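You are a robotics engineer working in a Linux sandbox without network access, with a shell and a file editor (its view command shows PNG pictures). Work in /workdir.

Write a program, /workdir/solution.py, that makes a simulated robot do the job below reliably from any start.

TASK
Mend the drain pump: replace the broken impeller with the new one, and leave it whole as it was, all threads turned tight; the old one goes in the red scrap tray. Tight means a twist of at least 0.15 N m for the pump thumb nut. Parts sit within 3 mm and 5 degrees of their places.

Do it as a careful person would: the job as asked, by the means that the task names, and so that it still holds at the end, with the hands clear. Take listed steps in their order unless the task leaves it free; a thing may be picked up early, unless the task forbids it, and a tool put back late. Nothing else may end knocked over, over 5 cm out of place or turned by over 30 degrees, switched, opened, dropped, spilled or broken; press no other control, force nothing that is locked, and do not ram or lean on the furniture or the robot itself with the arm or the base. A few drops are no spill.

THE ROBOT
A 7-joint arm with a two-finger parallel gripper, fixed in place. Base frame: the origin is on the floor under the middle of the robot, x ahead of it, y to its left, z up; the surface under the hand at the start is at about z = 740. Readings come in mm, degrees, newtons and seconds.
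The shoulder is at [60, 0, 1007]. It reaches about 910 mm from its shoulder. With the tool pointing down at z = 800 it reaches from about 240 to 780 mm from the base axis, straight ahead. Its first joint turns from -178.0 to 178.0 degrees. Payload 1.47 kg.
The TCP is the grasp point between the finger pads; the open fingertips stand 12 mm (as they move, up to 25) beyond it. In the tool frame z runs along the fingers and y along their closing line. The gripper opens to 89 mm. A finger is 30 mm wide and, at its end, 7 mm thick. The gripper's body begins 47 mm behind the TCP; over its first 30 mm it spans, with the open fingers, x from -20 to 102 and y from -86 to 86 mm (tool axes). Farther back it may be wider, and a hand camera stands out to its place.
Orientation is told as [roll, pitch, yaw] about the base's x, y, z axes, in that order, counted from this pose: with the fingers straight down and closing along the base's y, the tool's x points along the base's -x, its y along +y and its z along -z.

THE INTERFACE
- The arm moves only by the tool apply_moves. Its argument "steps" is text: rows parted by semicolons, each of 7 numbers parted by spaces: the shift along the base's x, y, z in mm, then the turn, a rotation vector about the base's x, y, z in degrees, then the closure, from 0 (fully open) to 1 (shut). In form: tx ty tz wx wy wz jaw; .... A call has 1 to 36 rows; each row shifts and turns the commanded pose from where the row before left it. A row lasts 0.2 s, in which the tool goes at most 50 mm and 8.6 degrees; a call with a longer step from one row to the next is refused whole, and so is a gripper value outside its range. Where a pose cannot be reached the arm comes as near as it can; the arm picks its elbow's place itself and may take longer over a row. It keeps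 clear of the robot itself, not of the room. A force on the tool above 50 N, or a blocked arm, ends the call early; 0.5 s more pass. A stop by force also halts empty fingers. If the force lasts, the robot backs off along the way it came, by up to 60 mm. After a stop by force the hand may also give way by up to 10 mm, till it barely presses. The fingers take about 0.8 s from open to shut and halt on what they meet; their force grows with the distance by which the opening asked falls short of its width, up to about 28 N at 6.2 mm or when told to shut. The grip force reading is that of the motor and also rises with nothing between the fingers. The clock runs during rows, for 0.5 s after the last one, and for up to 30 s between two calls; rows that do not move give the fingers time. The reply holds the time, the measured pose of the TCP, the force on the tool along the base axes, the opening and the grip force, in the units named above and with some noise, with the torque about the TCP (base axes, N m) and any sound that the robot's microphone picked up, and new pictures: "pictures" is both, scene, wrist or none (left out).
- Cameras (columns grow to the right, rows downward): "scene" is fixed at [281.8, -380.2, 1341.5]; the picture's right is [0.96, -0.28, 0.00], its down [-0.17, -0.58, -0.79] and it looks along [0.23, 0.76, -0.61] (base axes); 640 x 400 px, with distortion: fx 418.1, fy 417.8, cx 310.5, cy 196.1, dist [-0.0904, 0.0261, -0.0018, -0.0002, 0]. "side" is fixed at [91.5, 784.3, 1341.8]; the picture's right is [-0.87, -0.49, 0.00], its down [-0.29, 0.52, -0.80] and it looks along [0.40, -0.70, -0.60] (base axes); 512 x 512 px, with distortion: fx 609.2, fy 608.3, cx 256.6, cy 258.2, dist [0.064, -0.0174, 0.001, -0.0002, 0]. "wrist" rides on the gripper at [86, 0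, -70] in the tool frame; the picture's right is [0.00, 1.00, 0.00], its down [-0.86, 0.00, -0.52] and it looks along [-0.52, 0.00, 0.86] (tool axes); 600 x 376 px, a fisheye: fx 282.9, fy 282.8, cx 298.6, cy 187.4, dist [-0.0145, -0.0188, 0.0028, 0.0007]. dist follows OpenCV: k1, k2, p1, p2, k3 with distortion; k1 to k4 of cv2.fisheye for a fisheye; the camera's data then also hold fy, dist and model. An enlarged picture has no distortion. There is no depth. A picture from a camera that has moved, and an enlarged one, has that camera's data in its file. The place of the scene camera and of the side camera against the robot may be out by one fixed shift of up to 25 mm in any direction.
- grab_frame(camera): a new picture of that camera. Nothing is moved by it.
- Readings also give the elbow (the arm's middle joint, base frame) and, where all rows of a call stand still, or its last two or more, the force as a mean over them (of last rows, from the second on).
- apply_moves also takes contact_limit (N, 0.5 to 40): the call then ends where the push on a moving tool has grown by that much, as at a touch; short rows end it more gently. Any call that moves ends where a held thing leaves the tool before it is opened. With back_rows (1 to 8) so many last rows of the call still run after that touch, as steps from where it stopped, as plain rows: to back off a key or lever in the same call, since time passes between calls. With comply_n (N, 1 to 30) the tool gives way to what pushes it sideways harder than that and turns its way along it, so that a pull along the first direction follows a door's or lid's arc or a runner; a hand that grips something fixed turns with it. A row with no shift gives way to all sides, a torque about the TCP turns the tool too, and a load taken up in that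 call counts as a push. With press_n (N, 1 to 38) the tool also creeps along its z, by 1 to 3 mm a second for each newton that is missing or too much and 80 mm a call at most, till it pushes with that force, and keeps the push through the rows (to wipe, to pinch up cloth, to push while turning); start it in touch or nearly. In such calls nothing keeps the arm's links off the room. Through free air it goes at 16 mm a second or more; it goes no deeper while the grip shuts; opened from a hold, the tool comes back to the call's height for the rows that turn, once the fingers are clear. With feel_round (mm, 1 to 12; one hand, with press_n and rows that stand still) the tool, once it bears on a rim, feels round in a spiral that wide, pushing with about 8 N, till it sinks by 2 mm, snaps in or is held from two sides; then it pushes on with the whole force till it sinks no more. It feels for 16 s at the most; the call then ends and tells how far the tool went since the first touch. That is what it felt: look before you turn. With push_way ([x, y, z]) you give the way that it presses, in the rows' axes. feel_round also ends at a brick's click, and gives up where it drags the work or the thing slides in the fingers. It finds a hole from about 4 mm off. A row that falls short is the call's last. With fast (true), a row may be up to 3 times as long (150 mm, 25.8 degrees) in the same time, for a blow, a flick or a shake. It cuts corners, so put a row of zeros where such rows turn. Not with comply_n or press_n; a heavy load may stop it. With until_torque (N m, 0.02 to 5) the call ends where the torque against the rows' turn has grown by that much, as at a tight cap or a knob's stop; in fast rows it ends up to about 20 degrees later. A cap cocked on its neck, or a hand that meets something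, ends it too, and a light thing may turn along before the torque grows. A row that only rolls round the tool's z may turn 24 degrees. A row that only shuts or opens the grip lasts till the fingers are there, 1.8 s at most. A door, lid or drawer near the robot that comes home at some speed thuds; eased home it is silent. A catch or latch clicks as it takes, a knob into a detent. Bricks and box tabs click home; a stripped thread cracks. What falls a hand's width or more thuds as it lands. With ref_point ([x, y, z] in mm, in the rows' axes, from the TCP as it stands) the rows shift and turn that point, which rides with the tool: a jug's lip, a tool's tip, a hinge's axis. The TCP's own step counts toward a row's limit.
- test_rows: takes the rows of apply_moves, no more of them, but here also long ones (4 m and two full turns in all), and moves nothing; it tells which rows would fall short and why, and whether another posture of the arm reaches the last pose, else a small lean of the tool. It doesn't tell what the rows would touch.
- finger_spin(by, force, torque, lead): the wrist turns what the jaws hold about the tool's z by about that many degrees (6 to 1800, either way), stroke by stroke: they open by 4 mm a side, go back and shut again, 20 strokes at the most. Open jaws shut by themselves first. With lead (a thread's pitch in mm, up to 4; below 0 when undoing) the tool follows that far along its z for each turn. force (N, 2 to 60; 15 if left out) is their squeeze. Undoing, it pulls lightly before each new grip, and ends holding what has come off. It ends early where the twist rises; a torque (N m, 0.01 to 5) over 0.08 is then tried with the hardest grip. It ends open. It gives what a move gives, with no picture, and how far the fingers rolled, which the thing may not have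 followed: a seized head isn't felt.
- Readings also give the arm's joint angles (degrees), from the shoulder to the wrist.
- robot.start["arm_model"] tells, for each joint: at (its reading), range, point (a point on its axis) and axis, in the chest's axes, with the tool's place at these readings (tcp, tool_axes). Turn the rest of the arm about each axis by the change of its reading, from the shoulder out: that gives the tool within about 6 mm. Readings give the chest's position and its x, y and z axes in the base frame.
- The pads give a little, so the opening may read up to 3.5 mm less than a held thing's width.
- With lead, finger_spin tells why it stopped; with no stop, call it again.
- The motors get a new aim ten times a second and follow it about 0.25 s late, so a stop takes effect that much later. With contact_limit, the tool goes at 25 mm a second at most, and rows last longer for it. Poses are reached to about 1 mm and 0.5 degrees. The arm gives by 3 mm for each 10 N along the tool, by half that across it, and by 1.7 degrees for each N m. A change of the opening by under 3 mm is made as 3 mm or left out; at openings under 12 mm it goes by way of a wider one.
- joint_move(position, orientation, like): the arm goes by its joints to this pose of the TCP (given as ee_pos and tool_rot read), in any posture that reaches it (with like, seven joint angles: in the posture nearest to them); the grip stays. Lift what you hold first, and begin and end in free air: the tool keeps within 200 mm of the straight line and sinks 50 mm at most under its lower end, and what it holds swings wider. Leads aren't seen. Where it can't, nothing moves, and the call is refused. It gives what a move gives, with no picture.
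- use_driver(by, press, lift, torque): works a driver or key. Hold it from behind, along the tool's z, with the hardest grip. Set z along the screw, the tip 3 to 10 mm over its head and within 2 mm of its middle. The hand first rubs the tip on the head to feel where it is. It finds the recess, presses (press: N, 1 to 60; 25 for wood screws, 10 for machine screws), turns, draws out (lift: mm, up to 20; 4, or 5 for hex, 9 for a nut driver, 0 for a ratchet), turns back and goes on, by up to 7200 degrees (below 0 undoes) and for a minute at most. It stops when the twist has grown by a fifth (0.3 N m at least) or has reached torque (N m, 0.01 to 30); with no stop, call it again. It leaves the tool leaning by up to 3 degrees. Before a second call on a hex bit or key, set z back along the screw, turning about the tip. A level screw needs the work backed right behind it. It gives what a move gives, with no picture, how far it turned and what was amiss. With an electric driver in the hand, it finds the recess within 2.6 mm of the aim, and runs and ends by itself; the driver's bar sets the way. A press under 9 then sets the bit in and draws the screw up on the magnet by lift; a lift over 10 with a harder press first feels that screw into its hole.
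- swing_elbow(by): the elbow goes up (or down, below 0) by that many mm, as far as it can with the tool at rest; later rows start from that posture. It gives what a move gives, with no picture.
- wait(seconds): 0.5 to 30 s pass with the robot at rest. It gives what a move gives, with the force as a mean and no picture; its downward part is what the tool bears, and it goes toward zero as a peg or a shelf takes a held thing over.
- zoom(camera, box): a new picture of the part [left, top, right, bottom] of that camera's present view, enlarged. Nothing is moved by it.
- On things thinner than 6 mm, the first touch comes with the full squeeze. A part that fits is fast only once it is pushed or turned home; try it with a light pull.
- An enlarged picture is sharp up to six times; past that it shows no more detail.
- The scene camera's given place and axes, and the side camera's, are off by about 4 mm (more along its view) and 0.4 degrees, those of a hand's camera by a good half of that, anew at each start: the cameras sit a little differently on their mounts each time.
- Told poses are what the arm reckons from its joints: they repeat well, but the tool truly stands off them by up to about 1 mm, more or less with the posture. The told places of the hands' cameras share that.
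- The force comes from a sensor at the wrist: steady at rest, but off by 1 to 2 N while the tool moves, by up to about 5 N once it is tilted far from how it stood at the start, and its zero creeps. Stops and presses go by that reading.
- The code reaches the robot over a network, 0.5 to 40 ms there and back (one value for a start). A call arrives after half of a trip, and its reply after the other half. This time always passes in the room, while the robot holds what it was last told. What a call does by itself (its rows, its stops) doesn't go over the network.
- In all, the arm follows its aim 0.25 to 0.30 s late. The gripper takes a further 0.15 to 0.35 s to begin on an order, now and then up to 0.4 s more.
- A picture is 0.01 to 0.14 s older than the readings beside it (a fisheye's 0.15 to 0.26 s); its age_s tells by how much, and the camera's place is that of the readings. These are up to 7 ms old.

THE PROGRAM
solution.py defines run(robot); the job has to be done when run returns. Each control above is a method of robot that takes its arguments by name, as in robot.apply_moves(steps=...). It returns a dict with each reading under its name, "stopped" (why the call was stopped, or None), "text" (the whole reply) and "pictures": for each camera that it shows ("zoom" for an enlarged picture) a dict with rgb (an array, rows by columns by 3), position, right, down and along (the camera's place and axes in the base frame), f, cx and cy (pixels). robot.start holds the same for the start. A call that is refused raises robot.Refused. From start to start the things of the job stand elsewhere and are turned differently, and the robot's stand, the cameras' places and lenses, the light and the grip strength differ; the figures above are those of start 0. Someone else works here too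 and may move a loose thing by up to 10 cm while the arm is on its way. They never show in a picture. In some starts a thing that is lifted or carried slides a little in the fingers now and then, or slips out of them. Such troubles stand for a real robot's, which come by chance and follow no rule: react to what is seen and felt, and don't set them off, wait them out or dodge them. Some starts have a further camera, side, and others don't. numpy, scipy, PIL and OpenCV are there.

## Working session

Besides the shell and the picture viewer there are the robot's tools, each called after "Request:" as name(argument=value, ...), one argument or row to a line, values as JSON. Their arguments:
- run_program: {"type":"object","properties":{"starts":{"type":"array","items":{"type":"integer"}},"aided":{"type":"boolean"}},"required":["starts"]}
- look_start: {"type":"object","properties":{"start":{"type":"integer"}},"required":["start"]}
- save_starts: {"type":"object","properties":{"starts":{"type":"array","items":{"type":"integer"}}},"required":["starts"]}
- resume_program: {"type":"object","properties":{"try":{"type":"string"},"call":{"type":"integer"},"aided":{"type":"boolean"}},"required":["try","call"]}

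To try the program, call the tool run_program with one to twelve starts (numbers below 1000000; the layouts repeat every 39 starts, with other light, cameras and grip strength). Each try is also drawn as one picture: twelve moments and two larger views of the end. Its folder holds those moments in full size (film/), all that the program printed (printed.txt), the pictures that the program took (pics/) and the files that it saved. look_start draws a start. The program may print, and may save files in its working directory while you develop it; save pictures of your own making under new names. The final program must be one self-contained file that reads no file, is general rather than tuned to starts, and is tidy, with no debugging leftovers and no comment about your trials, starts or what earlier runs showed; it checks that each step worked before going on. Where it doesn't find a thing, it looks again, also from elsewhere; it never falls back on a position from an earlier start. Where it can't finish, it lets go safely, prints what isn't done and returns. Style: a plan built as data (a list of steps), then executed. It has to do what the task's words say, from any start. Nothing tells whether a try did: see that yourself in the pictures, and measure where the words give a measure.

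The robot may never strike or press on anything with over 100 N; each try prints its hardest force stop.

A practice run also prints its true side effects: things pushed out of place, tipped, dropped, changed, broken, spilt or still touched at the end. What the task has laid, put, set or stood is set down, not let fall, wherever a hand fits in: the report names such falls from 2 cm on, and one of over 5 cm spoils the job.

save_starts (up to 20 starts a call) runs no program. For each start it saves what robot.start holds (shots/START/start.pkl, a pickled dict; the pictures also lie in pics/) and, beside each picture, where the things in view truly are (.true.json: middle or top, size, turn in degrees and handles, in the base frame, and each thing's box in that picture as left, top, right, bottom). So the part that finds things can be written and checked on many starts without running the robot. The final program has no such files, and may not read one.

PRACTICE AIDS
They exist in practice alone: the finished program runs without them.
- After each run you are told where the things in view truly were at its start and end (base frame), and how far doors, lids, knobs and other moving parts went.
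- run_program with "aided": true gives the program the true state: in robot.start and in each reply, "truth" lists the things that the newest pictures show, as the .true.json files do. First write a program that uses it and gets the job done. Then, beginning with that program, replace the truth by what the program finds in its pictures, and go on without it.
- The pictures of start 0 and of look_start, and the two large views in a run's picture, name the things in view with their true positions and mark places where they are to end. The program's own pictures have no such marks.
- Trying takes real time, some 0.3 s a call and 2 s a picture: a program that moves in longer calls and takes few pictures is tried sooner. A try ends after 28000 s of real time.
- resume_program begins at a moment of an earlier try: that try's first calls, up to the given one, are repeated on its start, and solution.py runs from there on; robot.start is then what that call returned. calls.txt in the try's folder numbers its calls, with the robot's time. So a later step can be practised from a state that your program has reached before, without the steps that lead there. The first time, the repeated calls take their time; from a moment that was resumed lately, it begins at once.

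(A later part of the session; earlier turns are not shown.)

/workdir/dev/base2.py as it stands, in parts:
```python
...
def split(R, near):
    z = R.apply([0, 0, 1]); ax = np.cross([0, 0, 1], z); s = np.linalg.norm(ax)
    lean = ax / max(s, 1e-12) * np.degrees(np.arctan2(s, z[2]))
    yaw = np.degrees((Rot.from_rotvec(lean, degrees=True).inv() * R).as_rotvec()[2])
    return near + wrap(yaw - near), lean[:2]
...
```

```bash
cd /workdir; cat > dev/pk.py <<'E'
import sys, cv2, pickle, numpy as np
out, cols, size = sys.argv[1], int(sys.argv[2]), int(sys.argv[3])
ims=[]
for f in sys.argv[4:]:
    im=np.ascontiguousarray(pickle.load(open(f,'rb'))['rgb'][:,:,::-1])
    s=size/max(im.shape[:2]); im=cv2.resize(im,None,fx=s,fy=s,interpolation=cv2.INTER_AREA if s<1 else cv2.INTER_CUBIC)
    cv2.putText(im,'/'.join(f.split('/')[-2:])[:-4],(4,14),0,0.45,(0,255,255),1)
    ims.append(im)
H=max(i.shape[0] for i in ims); W=max(i.shape[1] for i in ims)
ims=[cv2.copyMakeBorder(i,0,H-i.shape[0],0,W-i.shape[1],0) for i in ims]
while len(ims)%cols: ims.append(np.zeros_like(ims[0]))
cv2.imwrite(out,np.vstack([np.hstack(ims[i:i+cols]) for i in range(0,len(ims),cols)]),[1,92])
E
python3 dev/pk.py view/a.jpg 3 600 runs/015_start{0,2,8,31}/s?.pkl; python3 dev/pk.py view/b.jpg 4 450 runs/015_start{0,2,8,31}/p?.pkl; cat runs/015_start8/printed.txt | cut -c1-220; cat runs/015_start8/truth.json
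```

```text
go t 0.8 p [390.0, -34.5, 1080.3] r [0.0, 0.0, 0.0] F [0.0, -0.2, 0.1] T [0.03, 0.0, 0.0] op 88.8 j [66, -50, -45, 122, -33, 97, -150] 
go t 4.2 p [469.3, 80.3, 1090.5] r [0.0, 14.9, 179.8] F [-0.1, 0.4, 0.4] T [-0.08, 0.01, -0.02] op 88.8 j [24, -24, -9, 124, -8, 65, 18] 
go t 6.4 p [469.8, 309.7, 1090.2] r [0.0, 14.9, 179.8] F [-0.4, -0.2, -0.2] T [0.03, -0.07, 0.01] op 88.8 j [34, -3, 7, 103, -10, 68, 44] 
go t 8.4 p [450.0, 519.4, 1090.1] r [0.1, 14.9, 179.8] F [-0.3, 0.1, -0.4] T [-0.03, -0.06, 0.0] op 88.8 j [50, 32, 14, 56, -21, 86, 62] 
go t 12.0 p [692.0, 248.0, 1000.4] r [-0.1, 0.0, 61.6] F [0.3, -0.3, 0.6] T [0.03, 0.04, 0.0] op 88.8 j [23, 56, -6, 27, 5, 97, 139] 
go t 13.4 p [691.4, 247.6, 929.6] r [-0.1, 0.0, 61.6] F [0.0, -0.4, 0.4] T [0.05, 0.0, 0.0] op 88.8 j [25, 48, -7, 54, 5, 79, 138] 
go t 15.0 p [691.4, 247.6, 929.8] r [0.0, 0.1, 151.6] F [-0.3, 0.1, -0.1] T [-0.01, -0.04, -0.02] op 88.8 j [18, 47, 7, 54, -5, 79, 52] 
go t 16.1 p [691.4, 247.8, 929.8] r [0.0, 0.1, 151.5] F [-0.2, 0.2, 0.0] T [-0.03, -0.02, -0.01] op 88.8 j [18, 47, 7, 54, -5, 79, 52] 
go t 17.8 p [691.1, 247.6, 929.4] r [0.0, 0.0, -118.3] F [-0.1, -0.1, 0.2] T [0.01, -0.02, -0.01] op 88.8 j [11, 49, 21, 54, -16, 80, -34] 
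go t 18.9 p [691.2, 247.7, 929.6] r [0.0, 0.0, -118.5] F [-0.2, -0.1, 0.2] T [0.02, -0.02, -0.01] op 88.8 j [11, 49, 21, 54, -16, 80, -34] 
go t 20.5 p [692.0, 247.8, 930.5] r [0.2, 0.1, -28.6] F [-0.2, -0.2, 0.5] T [0.03, -0.03, -0.01] op 88.8 j [5, 51, 34, 53, -26, 82, -120] 
go t 21.7 p [692.0, 247.8, 930.4] r [0.2, 0.1, -28.7] F [-0.2, -0.1, 0.3] T [0.0, -0.04, 0.0] op 88.8 j [5, 51, 34, 53, -26, 82, -120] 
[{"name": "pump motor", "centre": [692.0, 249.0, 797.0], "size": [170.0, 110.0, 115.0], "yaw": -110.0, "tilt": 0, "foot_top_z": [740.0, 855.0]}, {"name": "pump housing", "centre": [681.0, 253.0, 818.0], "size": [118.0, 83.0, 32.0], "yaw": -110.0, "tilt": 0, "foot_top_z": [802.0, 834.0]}, {"name": "pump cover", "centre": [692.0, 249.0, 851.0], "size": [120.0, 58.0, 34.0], "yaw": -110.0, "tilt": 0, "foot_top_z": [834.0, 868.0]}, {"name": "new impeller", "centre": [677.0, 563.0, 755.0], "size": [40.0, 40.0, 23.0], "yaw": -112.0, "tilt": 0, "foot_top_z": [744.0, 767.0]}, {"name": "pump thumb nut", "centre": [709.0, 296.0, 850.0], "size": [24.0, 24.0, 21.0], "yaw": -110.0, "tilt": 0, "foot_top_z": [840.0, 861.0]}, {"name": "pump thumb nut", "centre": [675.0, 202.0, 850.0], "size": [24.0, 24.0, 21.0], "yaw": -110.0, "tilt": 0, "foot_top_z": [840.0, 861.0]}, {"name": "red scrap tray", "centre": [658.0, 28.0, 747.0], "size": [130.0, 130.0, 14.0], "yaw": -77.0, "tilt": 0, "foot_top_z": [740.0, 754.0]}, {"name": "parts tray", "centre": [623.0, 526.0, 747.0], "size": [240.0, 240.0, 14.0], "yaw": -79.0, "tilt": 0, "foot_top_z": [740.0, 754.0]}, {"name": "leaflet", "centre": [894.0, 253.0, 873.0], "size": [420.0, 193.0, 265.0], "yaw": -89.0, "tilt": 0, "foot_top_z": [740.0, 1005.0]}]
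```

View /workdir/view/a.jpg

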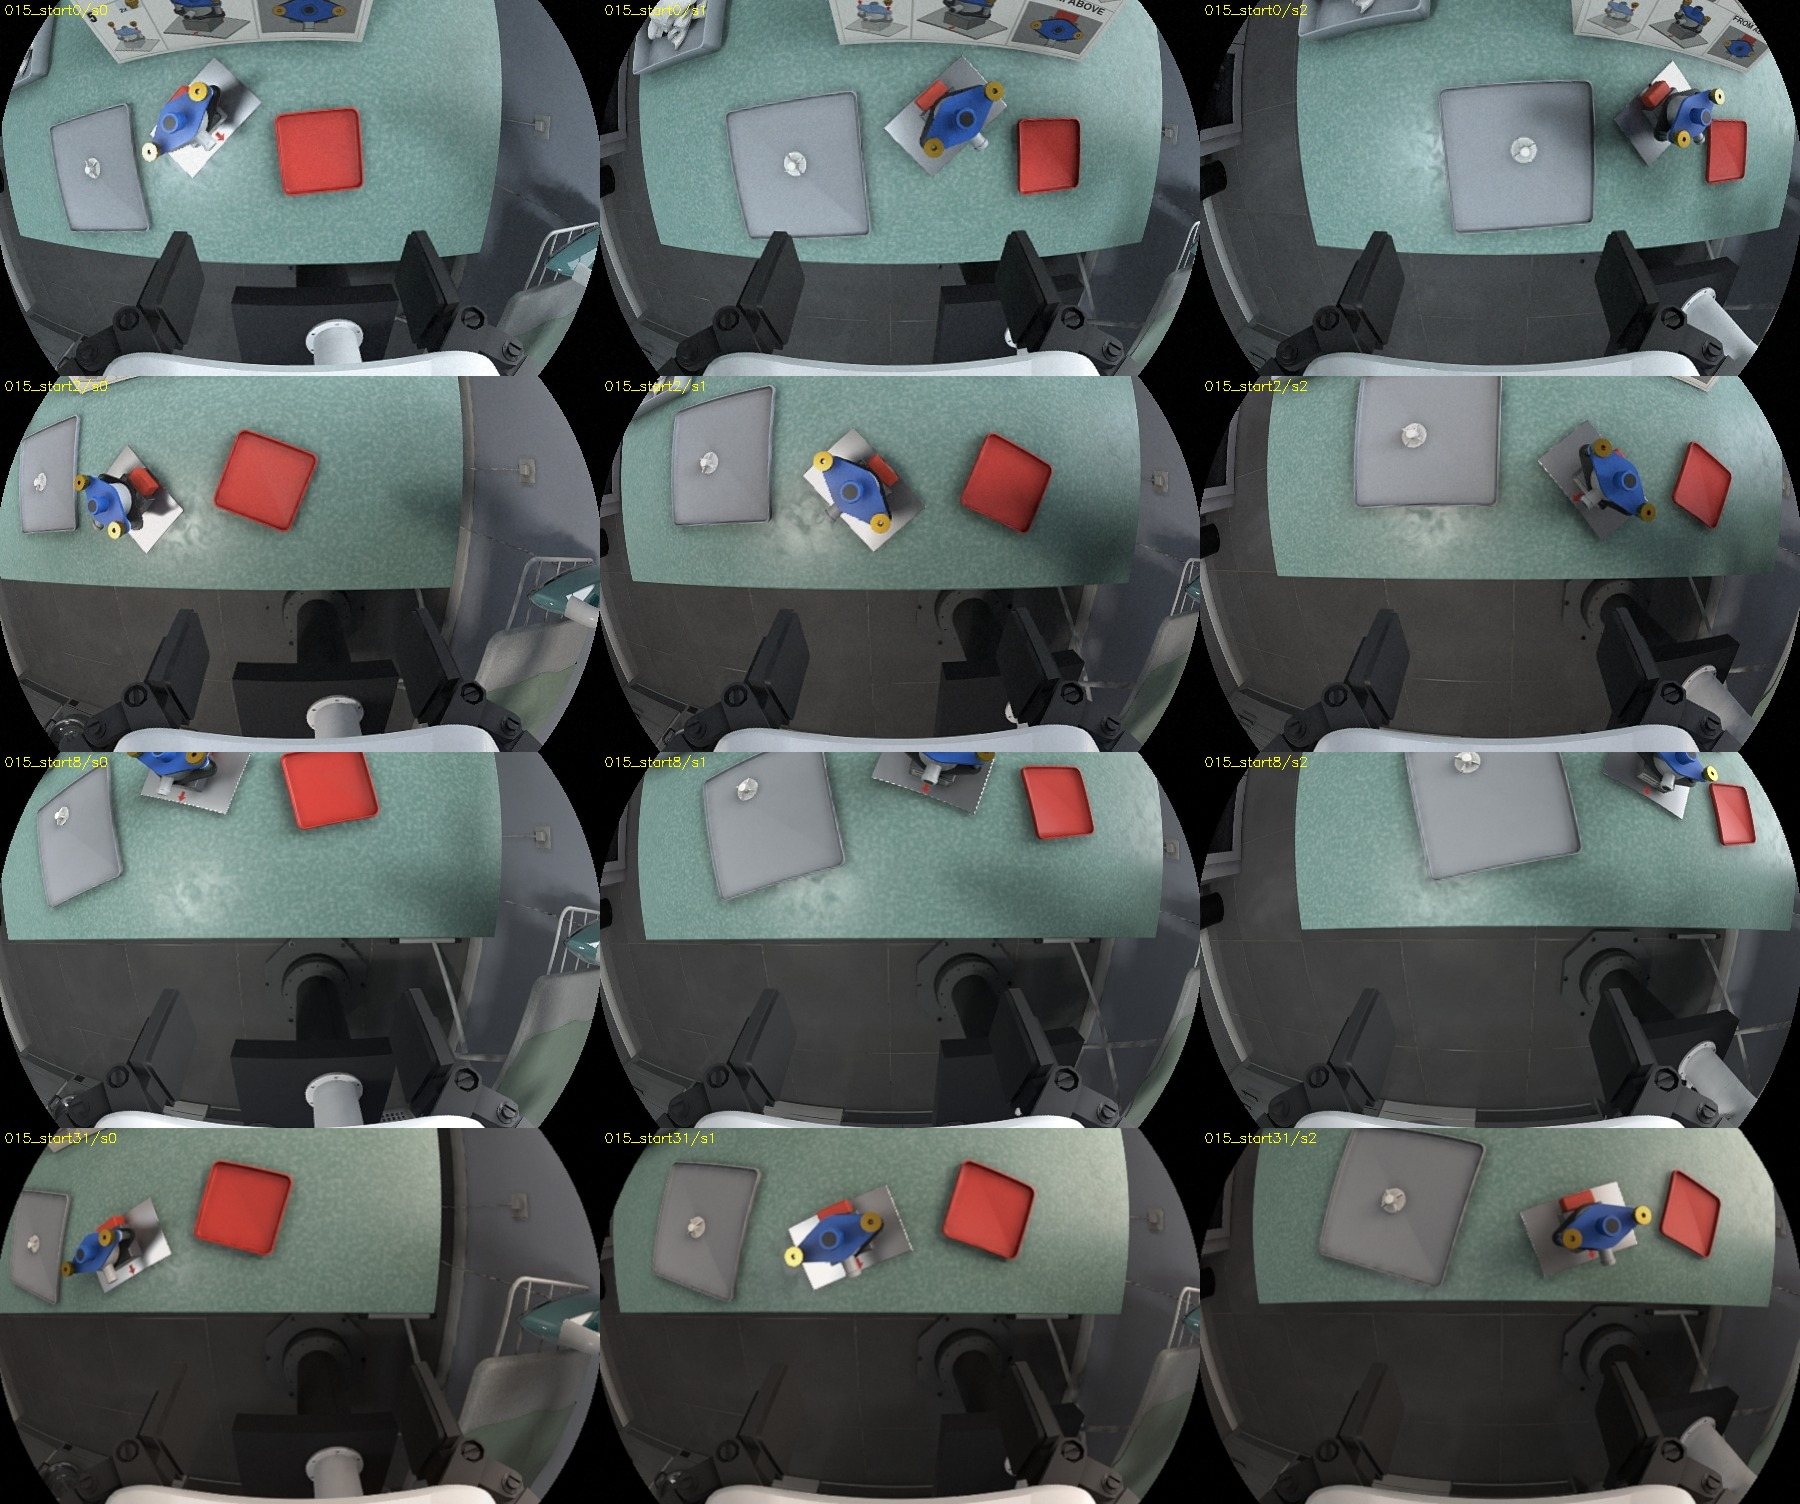

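View /workdir/view/b.jpg

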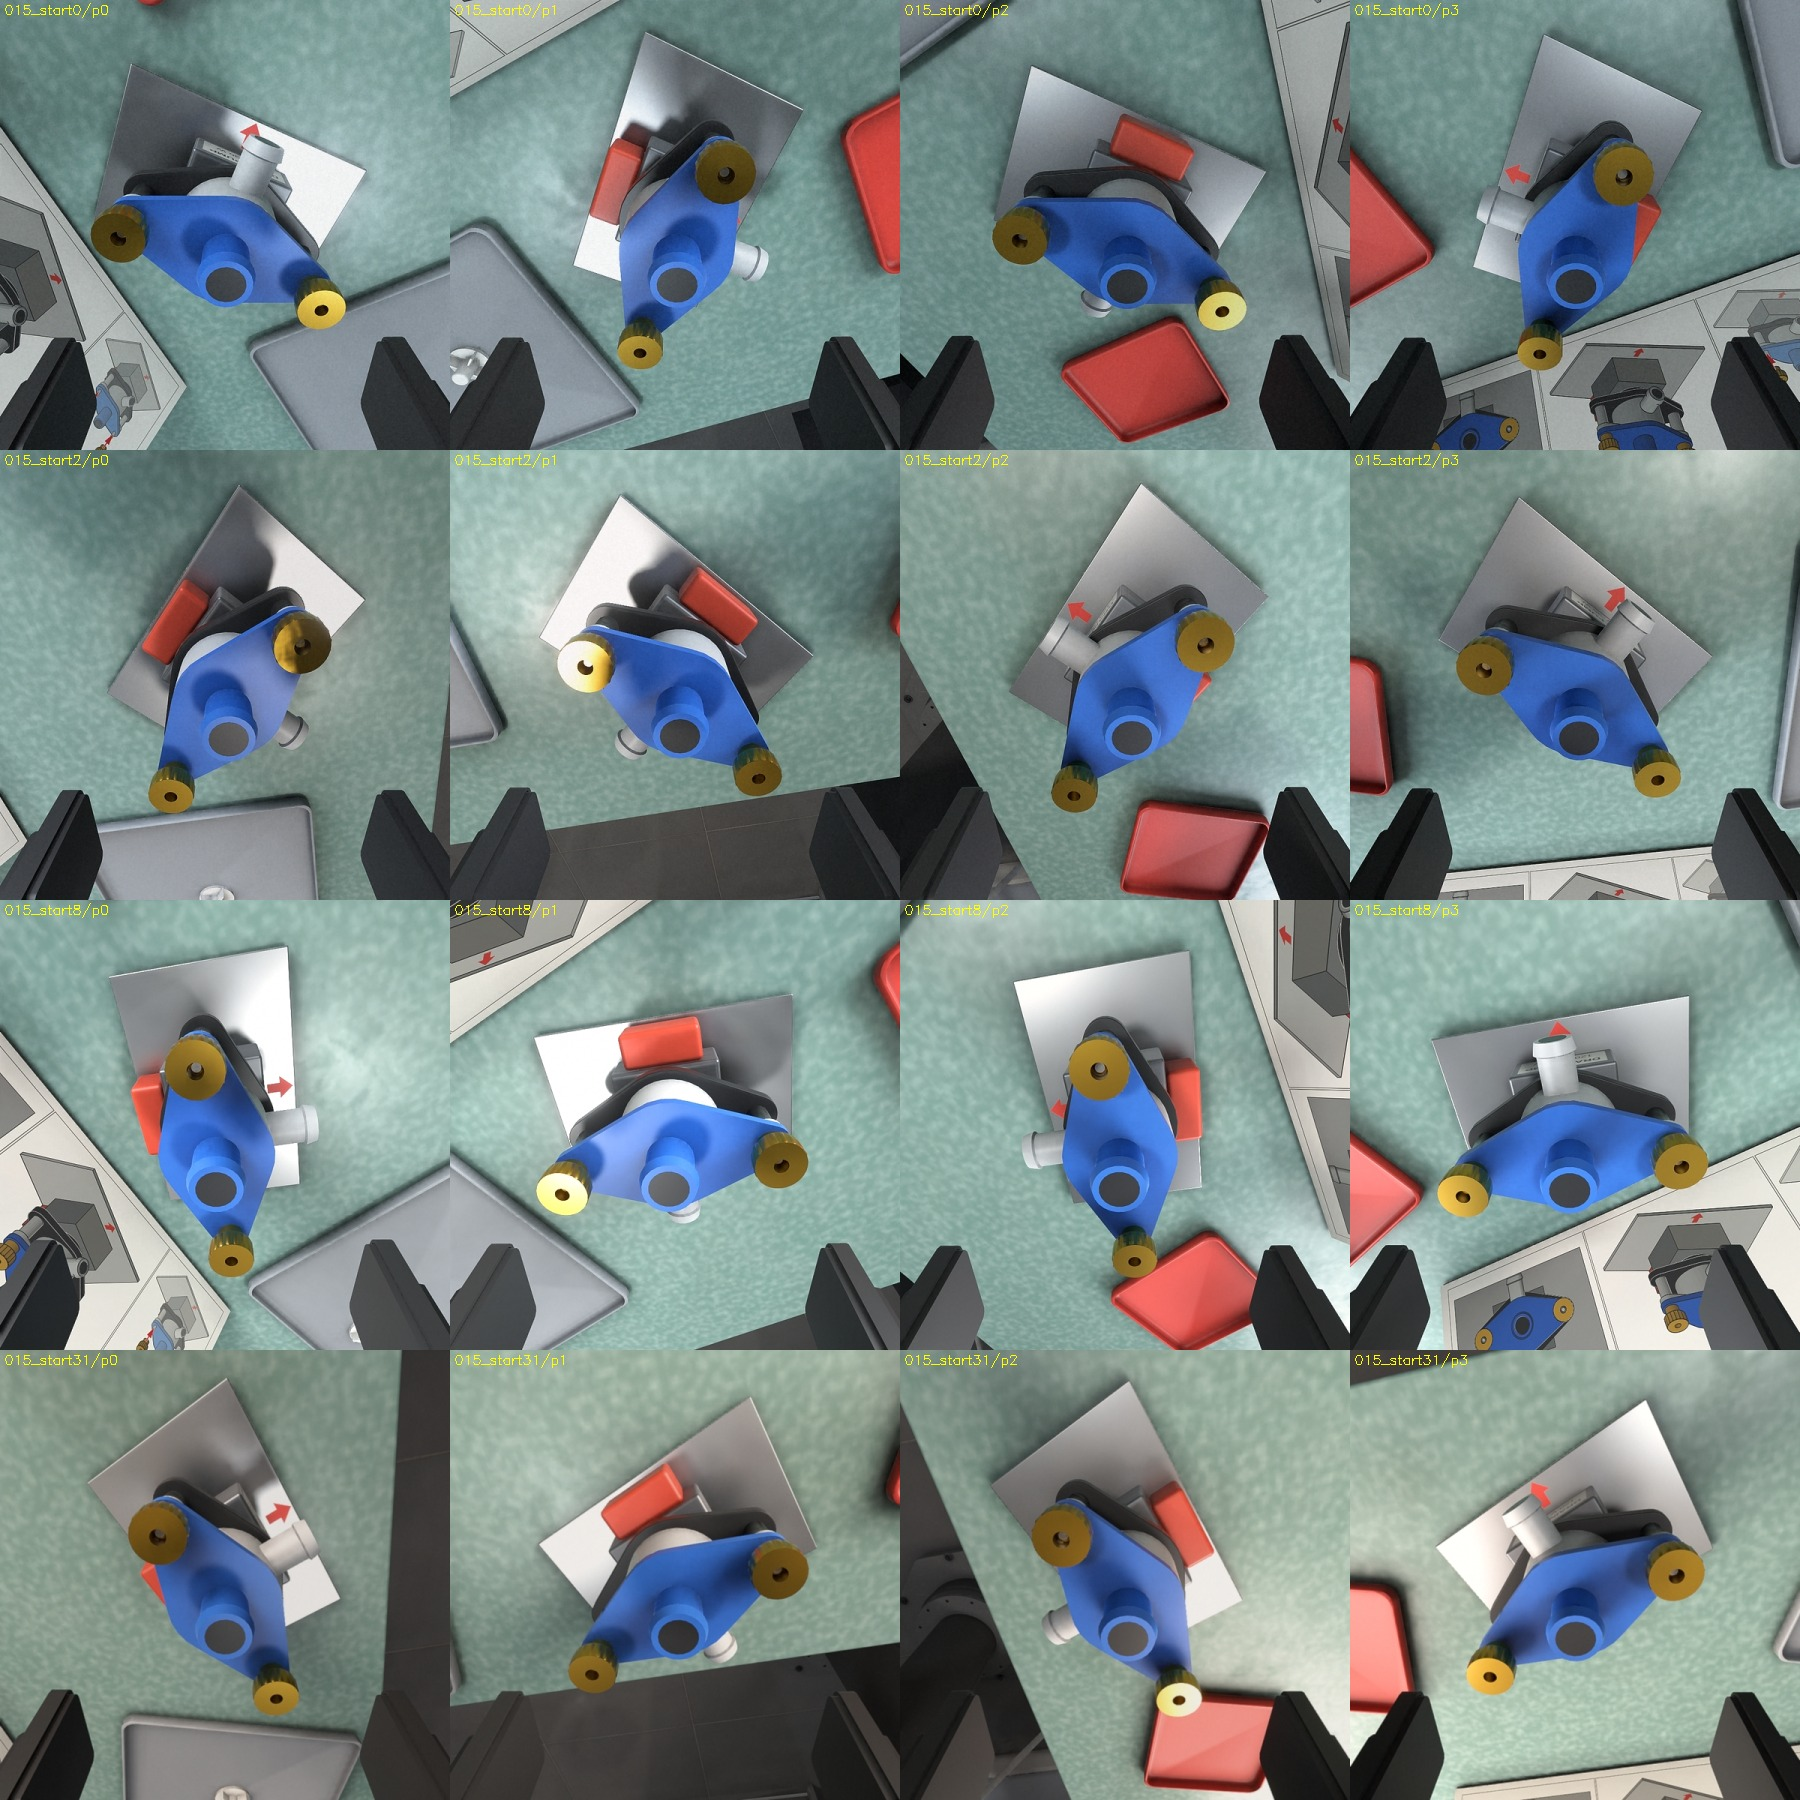

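```bash
cd /workdir; ls runs/003_start0/*.pkl runs/006_start0/*.pkl runs/009_start0/*.pkl runs/010_start0/*.pkl runs/011_start0/*.pkl | tr '\n' ' '; python3 - <<'E'
import pickle,numpy as np
from scipy.spatial.transform import Rotation as Rot
R0 = np.diag([-1., 1., -1.])
for s in range(0,39,3):
    d=pickle.load(open(f'shots/{s}/start.pkl','rb'))
    w=d['pictures']['wrist']
    R=Rot.from_euler('xyz',d['tool_rot'],degrees=True).as_matrix()@R0
    print(s,list(d['pictures']),np.round(R.T@(np.array(w['position'])-d['ee_pos']),1),np.round(R.T@w['along'],3),round(w['f'],1),round(w['cx'],1),round(w['cy'],1),w['rgb'].shape)
print({k:(v if k!='pictures' else '') for k,v in d.items()})
print({k:v for k,v in w.items() if k!='rgb'})
p=pickle.load(open('runs/015_start0/p0.pkl','rb'));print({k:v for k,v in p.items() if k not in('rgb','truth')})
E
```

```text
runs/003_start0/imp.pkl runs/003_start0/imp_side.pkl runs/003_start0/imp_z.pkl runs/003_start0/leaf.pkl runs/003_start0/leaf_s1.pkl runs/003_start0/leaf_s2.pkl runs/003_start0/leaf_z.pkl runs/003_start0/pump_s.pkl runs/003_start0/pump_side.pkl runs/003_start0/top.pkl runs/003_start0/top_z.pkl runs/006_start0/n1.pkl runs/006_start0/n1z.pkl runs/006_start0/n2.pkl runs/006_start0/n2s.pkl runs/006_start0/n2z.pkl runs/006_start0/n3z.pkl runs/006_start0/sp0.pkl runs/006_start0/sp1.pkl runs/006_start0/sp2.pkl runs/006_start0/sp3.pkl runs/009_start0/c0.pkl runs/009_start0/c0z.pkl runs/009_start0/c1.pkl runs/009_start0/c1z.pkl runs/009_start0/c2.pkl runs/009_start0/c2z.pkl runs/009_start0/h0.pkl runs/009_start0/h0c.pkl runs/009_start0/h0s.pkl runs/009_start0/h0z.pkl runs/010_start0/c1.pkl runs/010_start0/c1s.pkl runs/010_start0/c1z.pkl runs/010_start0/c2.pkl runs/010_start0/c2z.pkl runs/010_start0/c3.pkl runs/010_start0/c3z.pkl runs/010_start0/h0.pkl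 runs/010_start0/h0s.pkl runs/010_start0/h0z.pkl runs/010_start0/i1.pkl runs/010_start0/i1z.pkl runs/010_start0/s0.pkl runs/010_start0/s0c.pkl runs/010_start0/s0s.pkl runs/010_start0/s0z.pkl runs/011_start0/h1.pkl runs/011_start0/h1z.pkl runs/011_start0/i1.pkl runs/011_start0/i1z.pkl runs/011_start0/i2.pkl runs/011_start0/i2z.pkl runs/011_start0/i3.pkl runs/011_start0/i3z.pkl 0 ['scene', 'wrist', 'side'] [ 86.3  -0.2 -69.8] [-0.516  0.001  0.857] 282.9 298.6 187.4 (376, 600, 3)
3 ['scene', 'wrist', 'side'] [ 86.2  -0.1 -69.4] [-0.518 -0.002  0.855] 282.9 298.6 187.4 (376, 600, 3)
6 ['scene', 'wrist', 'side'] [ 85.1  -0.3 -69.4] [-0.517  0.001  0.856] 282.9 298.6 187.4 (376, 600, 3)
9 ['scene', 'wrist', 'side'] [ 86.4  -0.3 -69.5] [-0.518  0.001  0.856] 282.9 298.6 187.4 (376, 600, 3)
12 ['scene', 'wrist', 'side'] [ 86.2   1.  -69.2] [-0.517  0.     0.856] 282.9 298.6 187.4 (376, 600, 3)
15 ['scene', 'wrist', 'side'] [ 85.8   0.7 -69.5] [-0.517 -0.     0.856] 282.9 298.6 187.4 (376, 600, 3)
18 ['scene', 'wrist', 'side'] [ 85.4   0.3 -69.6] [-0.516 -0.     0.856] 282.9 298.6 187.4 (376, 600, 3)
21 ['scene', 'wrist', 'side'] [ 86.8  -0.2 -68.9] [-0.519 -0.001  0.855] 282.9 298.6 187.4 (376, 600, 3)
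24 ['scene', 'wrist', 'side'] [ 85.6  -0.4 -69.5] [-0.518 -0.     0.855] 282.9 298.6 187.4 (376, 600, 3)
27 ['scene', 'wrist', 'side'] [ 85.9   0.9 -69.4] [-0.517  0.001  0.856] 282.9 298.6 187.4 (376, 600, 3)
30 ['scene', 'wrist', 'side'] [ 85.4  -0.6 -69.5] [-0.517 -0.001  0.856] 282.9 298.6 187.4 (376, 600, 3)
33 ['scene', 'wrist', 'side'] [ 85.2  -0.8 -69.5] [-0.518 -0.     0.856] 282.9 298.6 187.4 (376, 600, 3)
36 ['scene', 'wrist', 'side'] [ 86.   -1.1 -69.4] [-0.516  0.001  0.857] 282.9 298.6 187.4 (376, 600, 3)
{'stopped': None, 'text': 'time: 0.0\nee_pos: [186.1, 318.6, 1020.5]\ntool_rot: [0.0, 0.0, -0.1]\ncontact_force: [0.2, 0.0, 0.1]\nwrist_torque: [0.0, 0.03, 0.0]\nopening: 88.7\nfinger_force: 0.1\njoint angles: [66.0, -26.5, 2.0, 133.4, 0.9, 73.2, -112.4]\nelbow: [24.0, -75.9, 1293.0]\nchest position: [0.2, 0.1, 1007.0]\nchest axes: [[1.0, 0.0, 0.0], [0.0, 1.0, 0.0], [0.0, 0.0, 1.0]]', 'time': 0.0, 'ee_pos': [186.1, 318.6, 1020.5], 'tool_rot': [0.0, 0.0, -0.1], 'contact_force': [0.2, 0.0, 0.1], 'wrist_torque': [0.0, 0.03, 0.0], 'opening': 88.7, 'finger_force': 0.1, 'joint angles': [66.0, -26.5, 2.0, 133.4, 0.9, 73.2, -112.4], 'elbow': [24.0, -75.9, 1293.0], 'chest position': [0.2, 0.1, 1007.0], 'chest axes': [[1.0, 0.0, 0.0], [0.0, 1.0, 0.0], [0.0, 0.0, 1.0]], 'pictures': '', 'arm_model': {'at': [66.03, -26.49, 1.95, 133.36, 0.92, 73.17, -112.41], 'range': [[-175.0, 175.0], [-116.0, 118.0], [-175.0, 175.0], [-3.0, 181.0], [-175.0, 175.0], [-95.0, 178.0], [-175.0, 175.0]], 'point': [[60.0, 0.0, 0.0], [60.0, 0.0, 0.0], [6.9, -119.4, 262.2], [24.4, -75.8, 285.6], [157.1, 248.3, 260.3], [157.1, 248.3, 260.3], [186.2, 318.5, 163.3]], 'axis': [[0.0, 0.0, 1.0], [-0.9138, 0.4062, 0.0], [-0.1812, -0.4076, 0.895], [-0.9257, 0.3781, -0.0152], [0.3659, 0.8842, -0.2904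], [-0.924, 0.3824, 0.0002], [-0.0005, -0.0007, -1.0]], 'slides': [False, False, False, False, False, False, False], 'tcp': [186.1, 318.4, 13.5], 'tool_axes': [[-1.0, 0.0013, 0.0005], [0.0013, 1.0, -0.0007], [-0.0005, -0.0007, -1.0]]}}
{'position': array([ 100.1,  317.7, 1089.9]), 'right': array([3.e-04, 1.e+00, 3.e-04]), 'down': array([ 8.566e-01, -4.000e-04,  5.161e-01]), 'along': array([ 0.5161,  0.    , -0.8566]), 'f': 282.9, 'cx': 298.6, 'cy': 187.4, 'fy': 282.8, 'dist': array([-0.0145, -0.0188,  0.0028,  0.0007]), 'model': 'fisheye', 'age_s': 0.2}
{'position': array([488.9, 154.6, 999.9]), 'right': array([-0.9186,  0.395 ,  0.0032]), 'down': array([0.3396, 0.7859, 0.5166]), 'along': array([ 0.2016,  0.4757, -0.8561]), 'f': 483.5, 'cx': 302.8, 'cy': 369.1, 'age_s': 0.18, 'ee_pos': [522.9, 233.5, 930.4], 'tool_rot': [0.1, 0.0, 66.8], 'opening': 88.8}
```

```bash
cd /workdir; python3 dev/pk.py view/a.jpg 3 600 runs/010_start0/{s0z,s0c,h0z,c1z,i1z}.pkl runs/011_start0/{h1z,i1z,i2z}.pkl runs/009_start0/c1z.pkl
```

```text
(no output)
```

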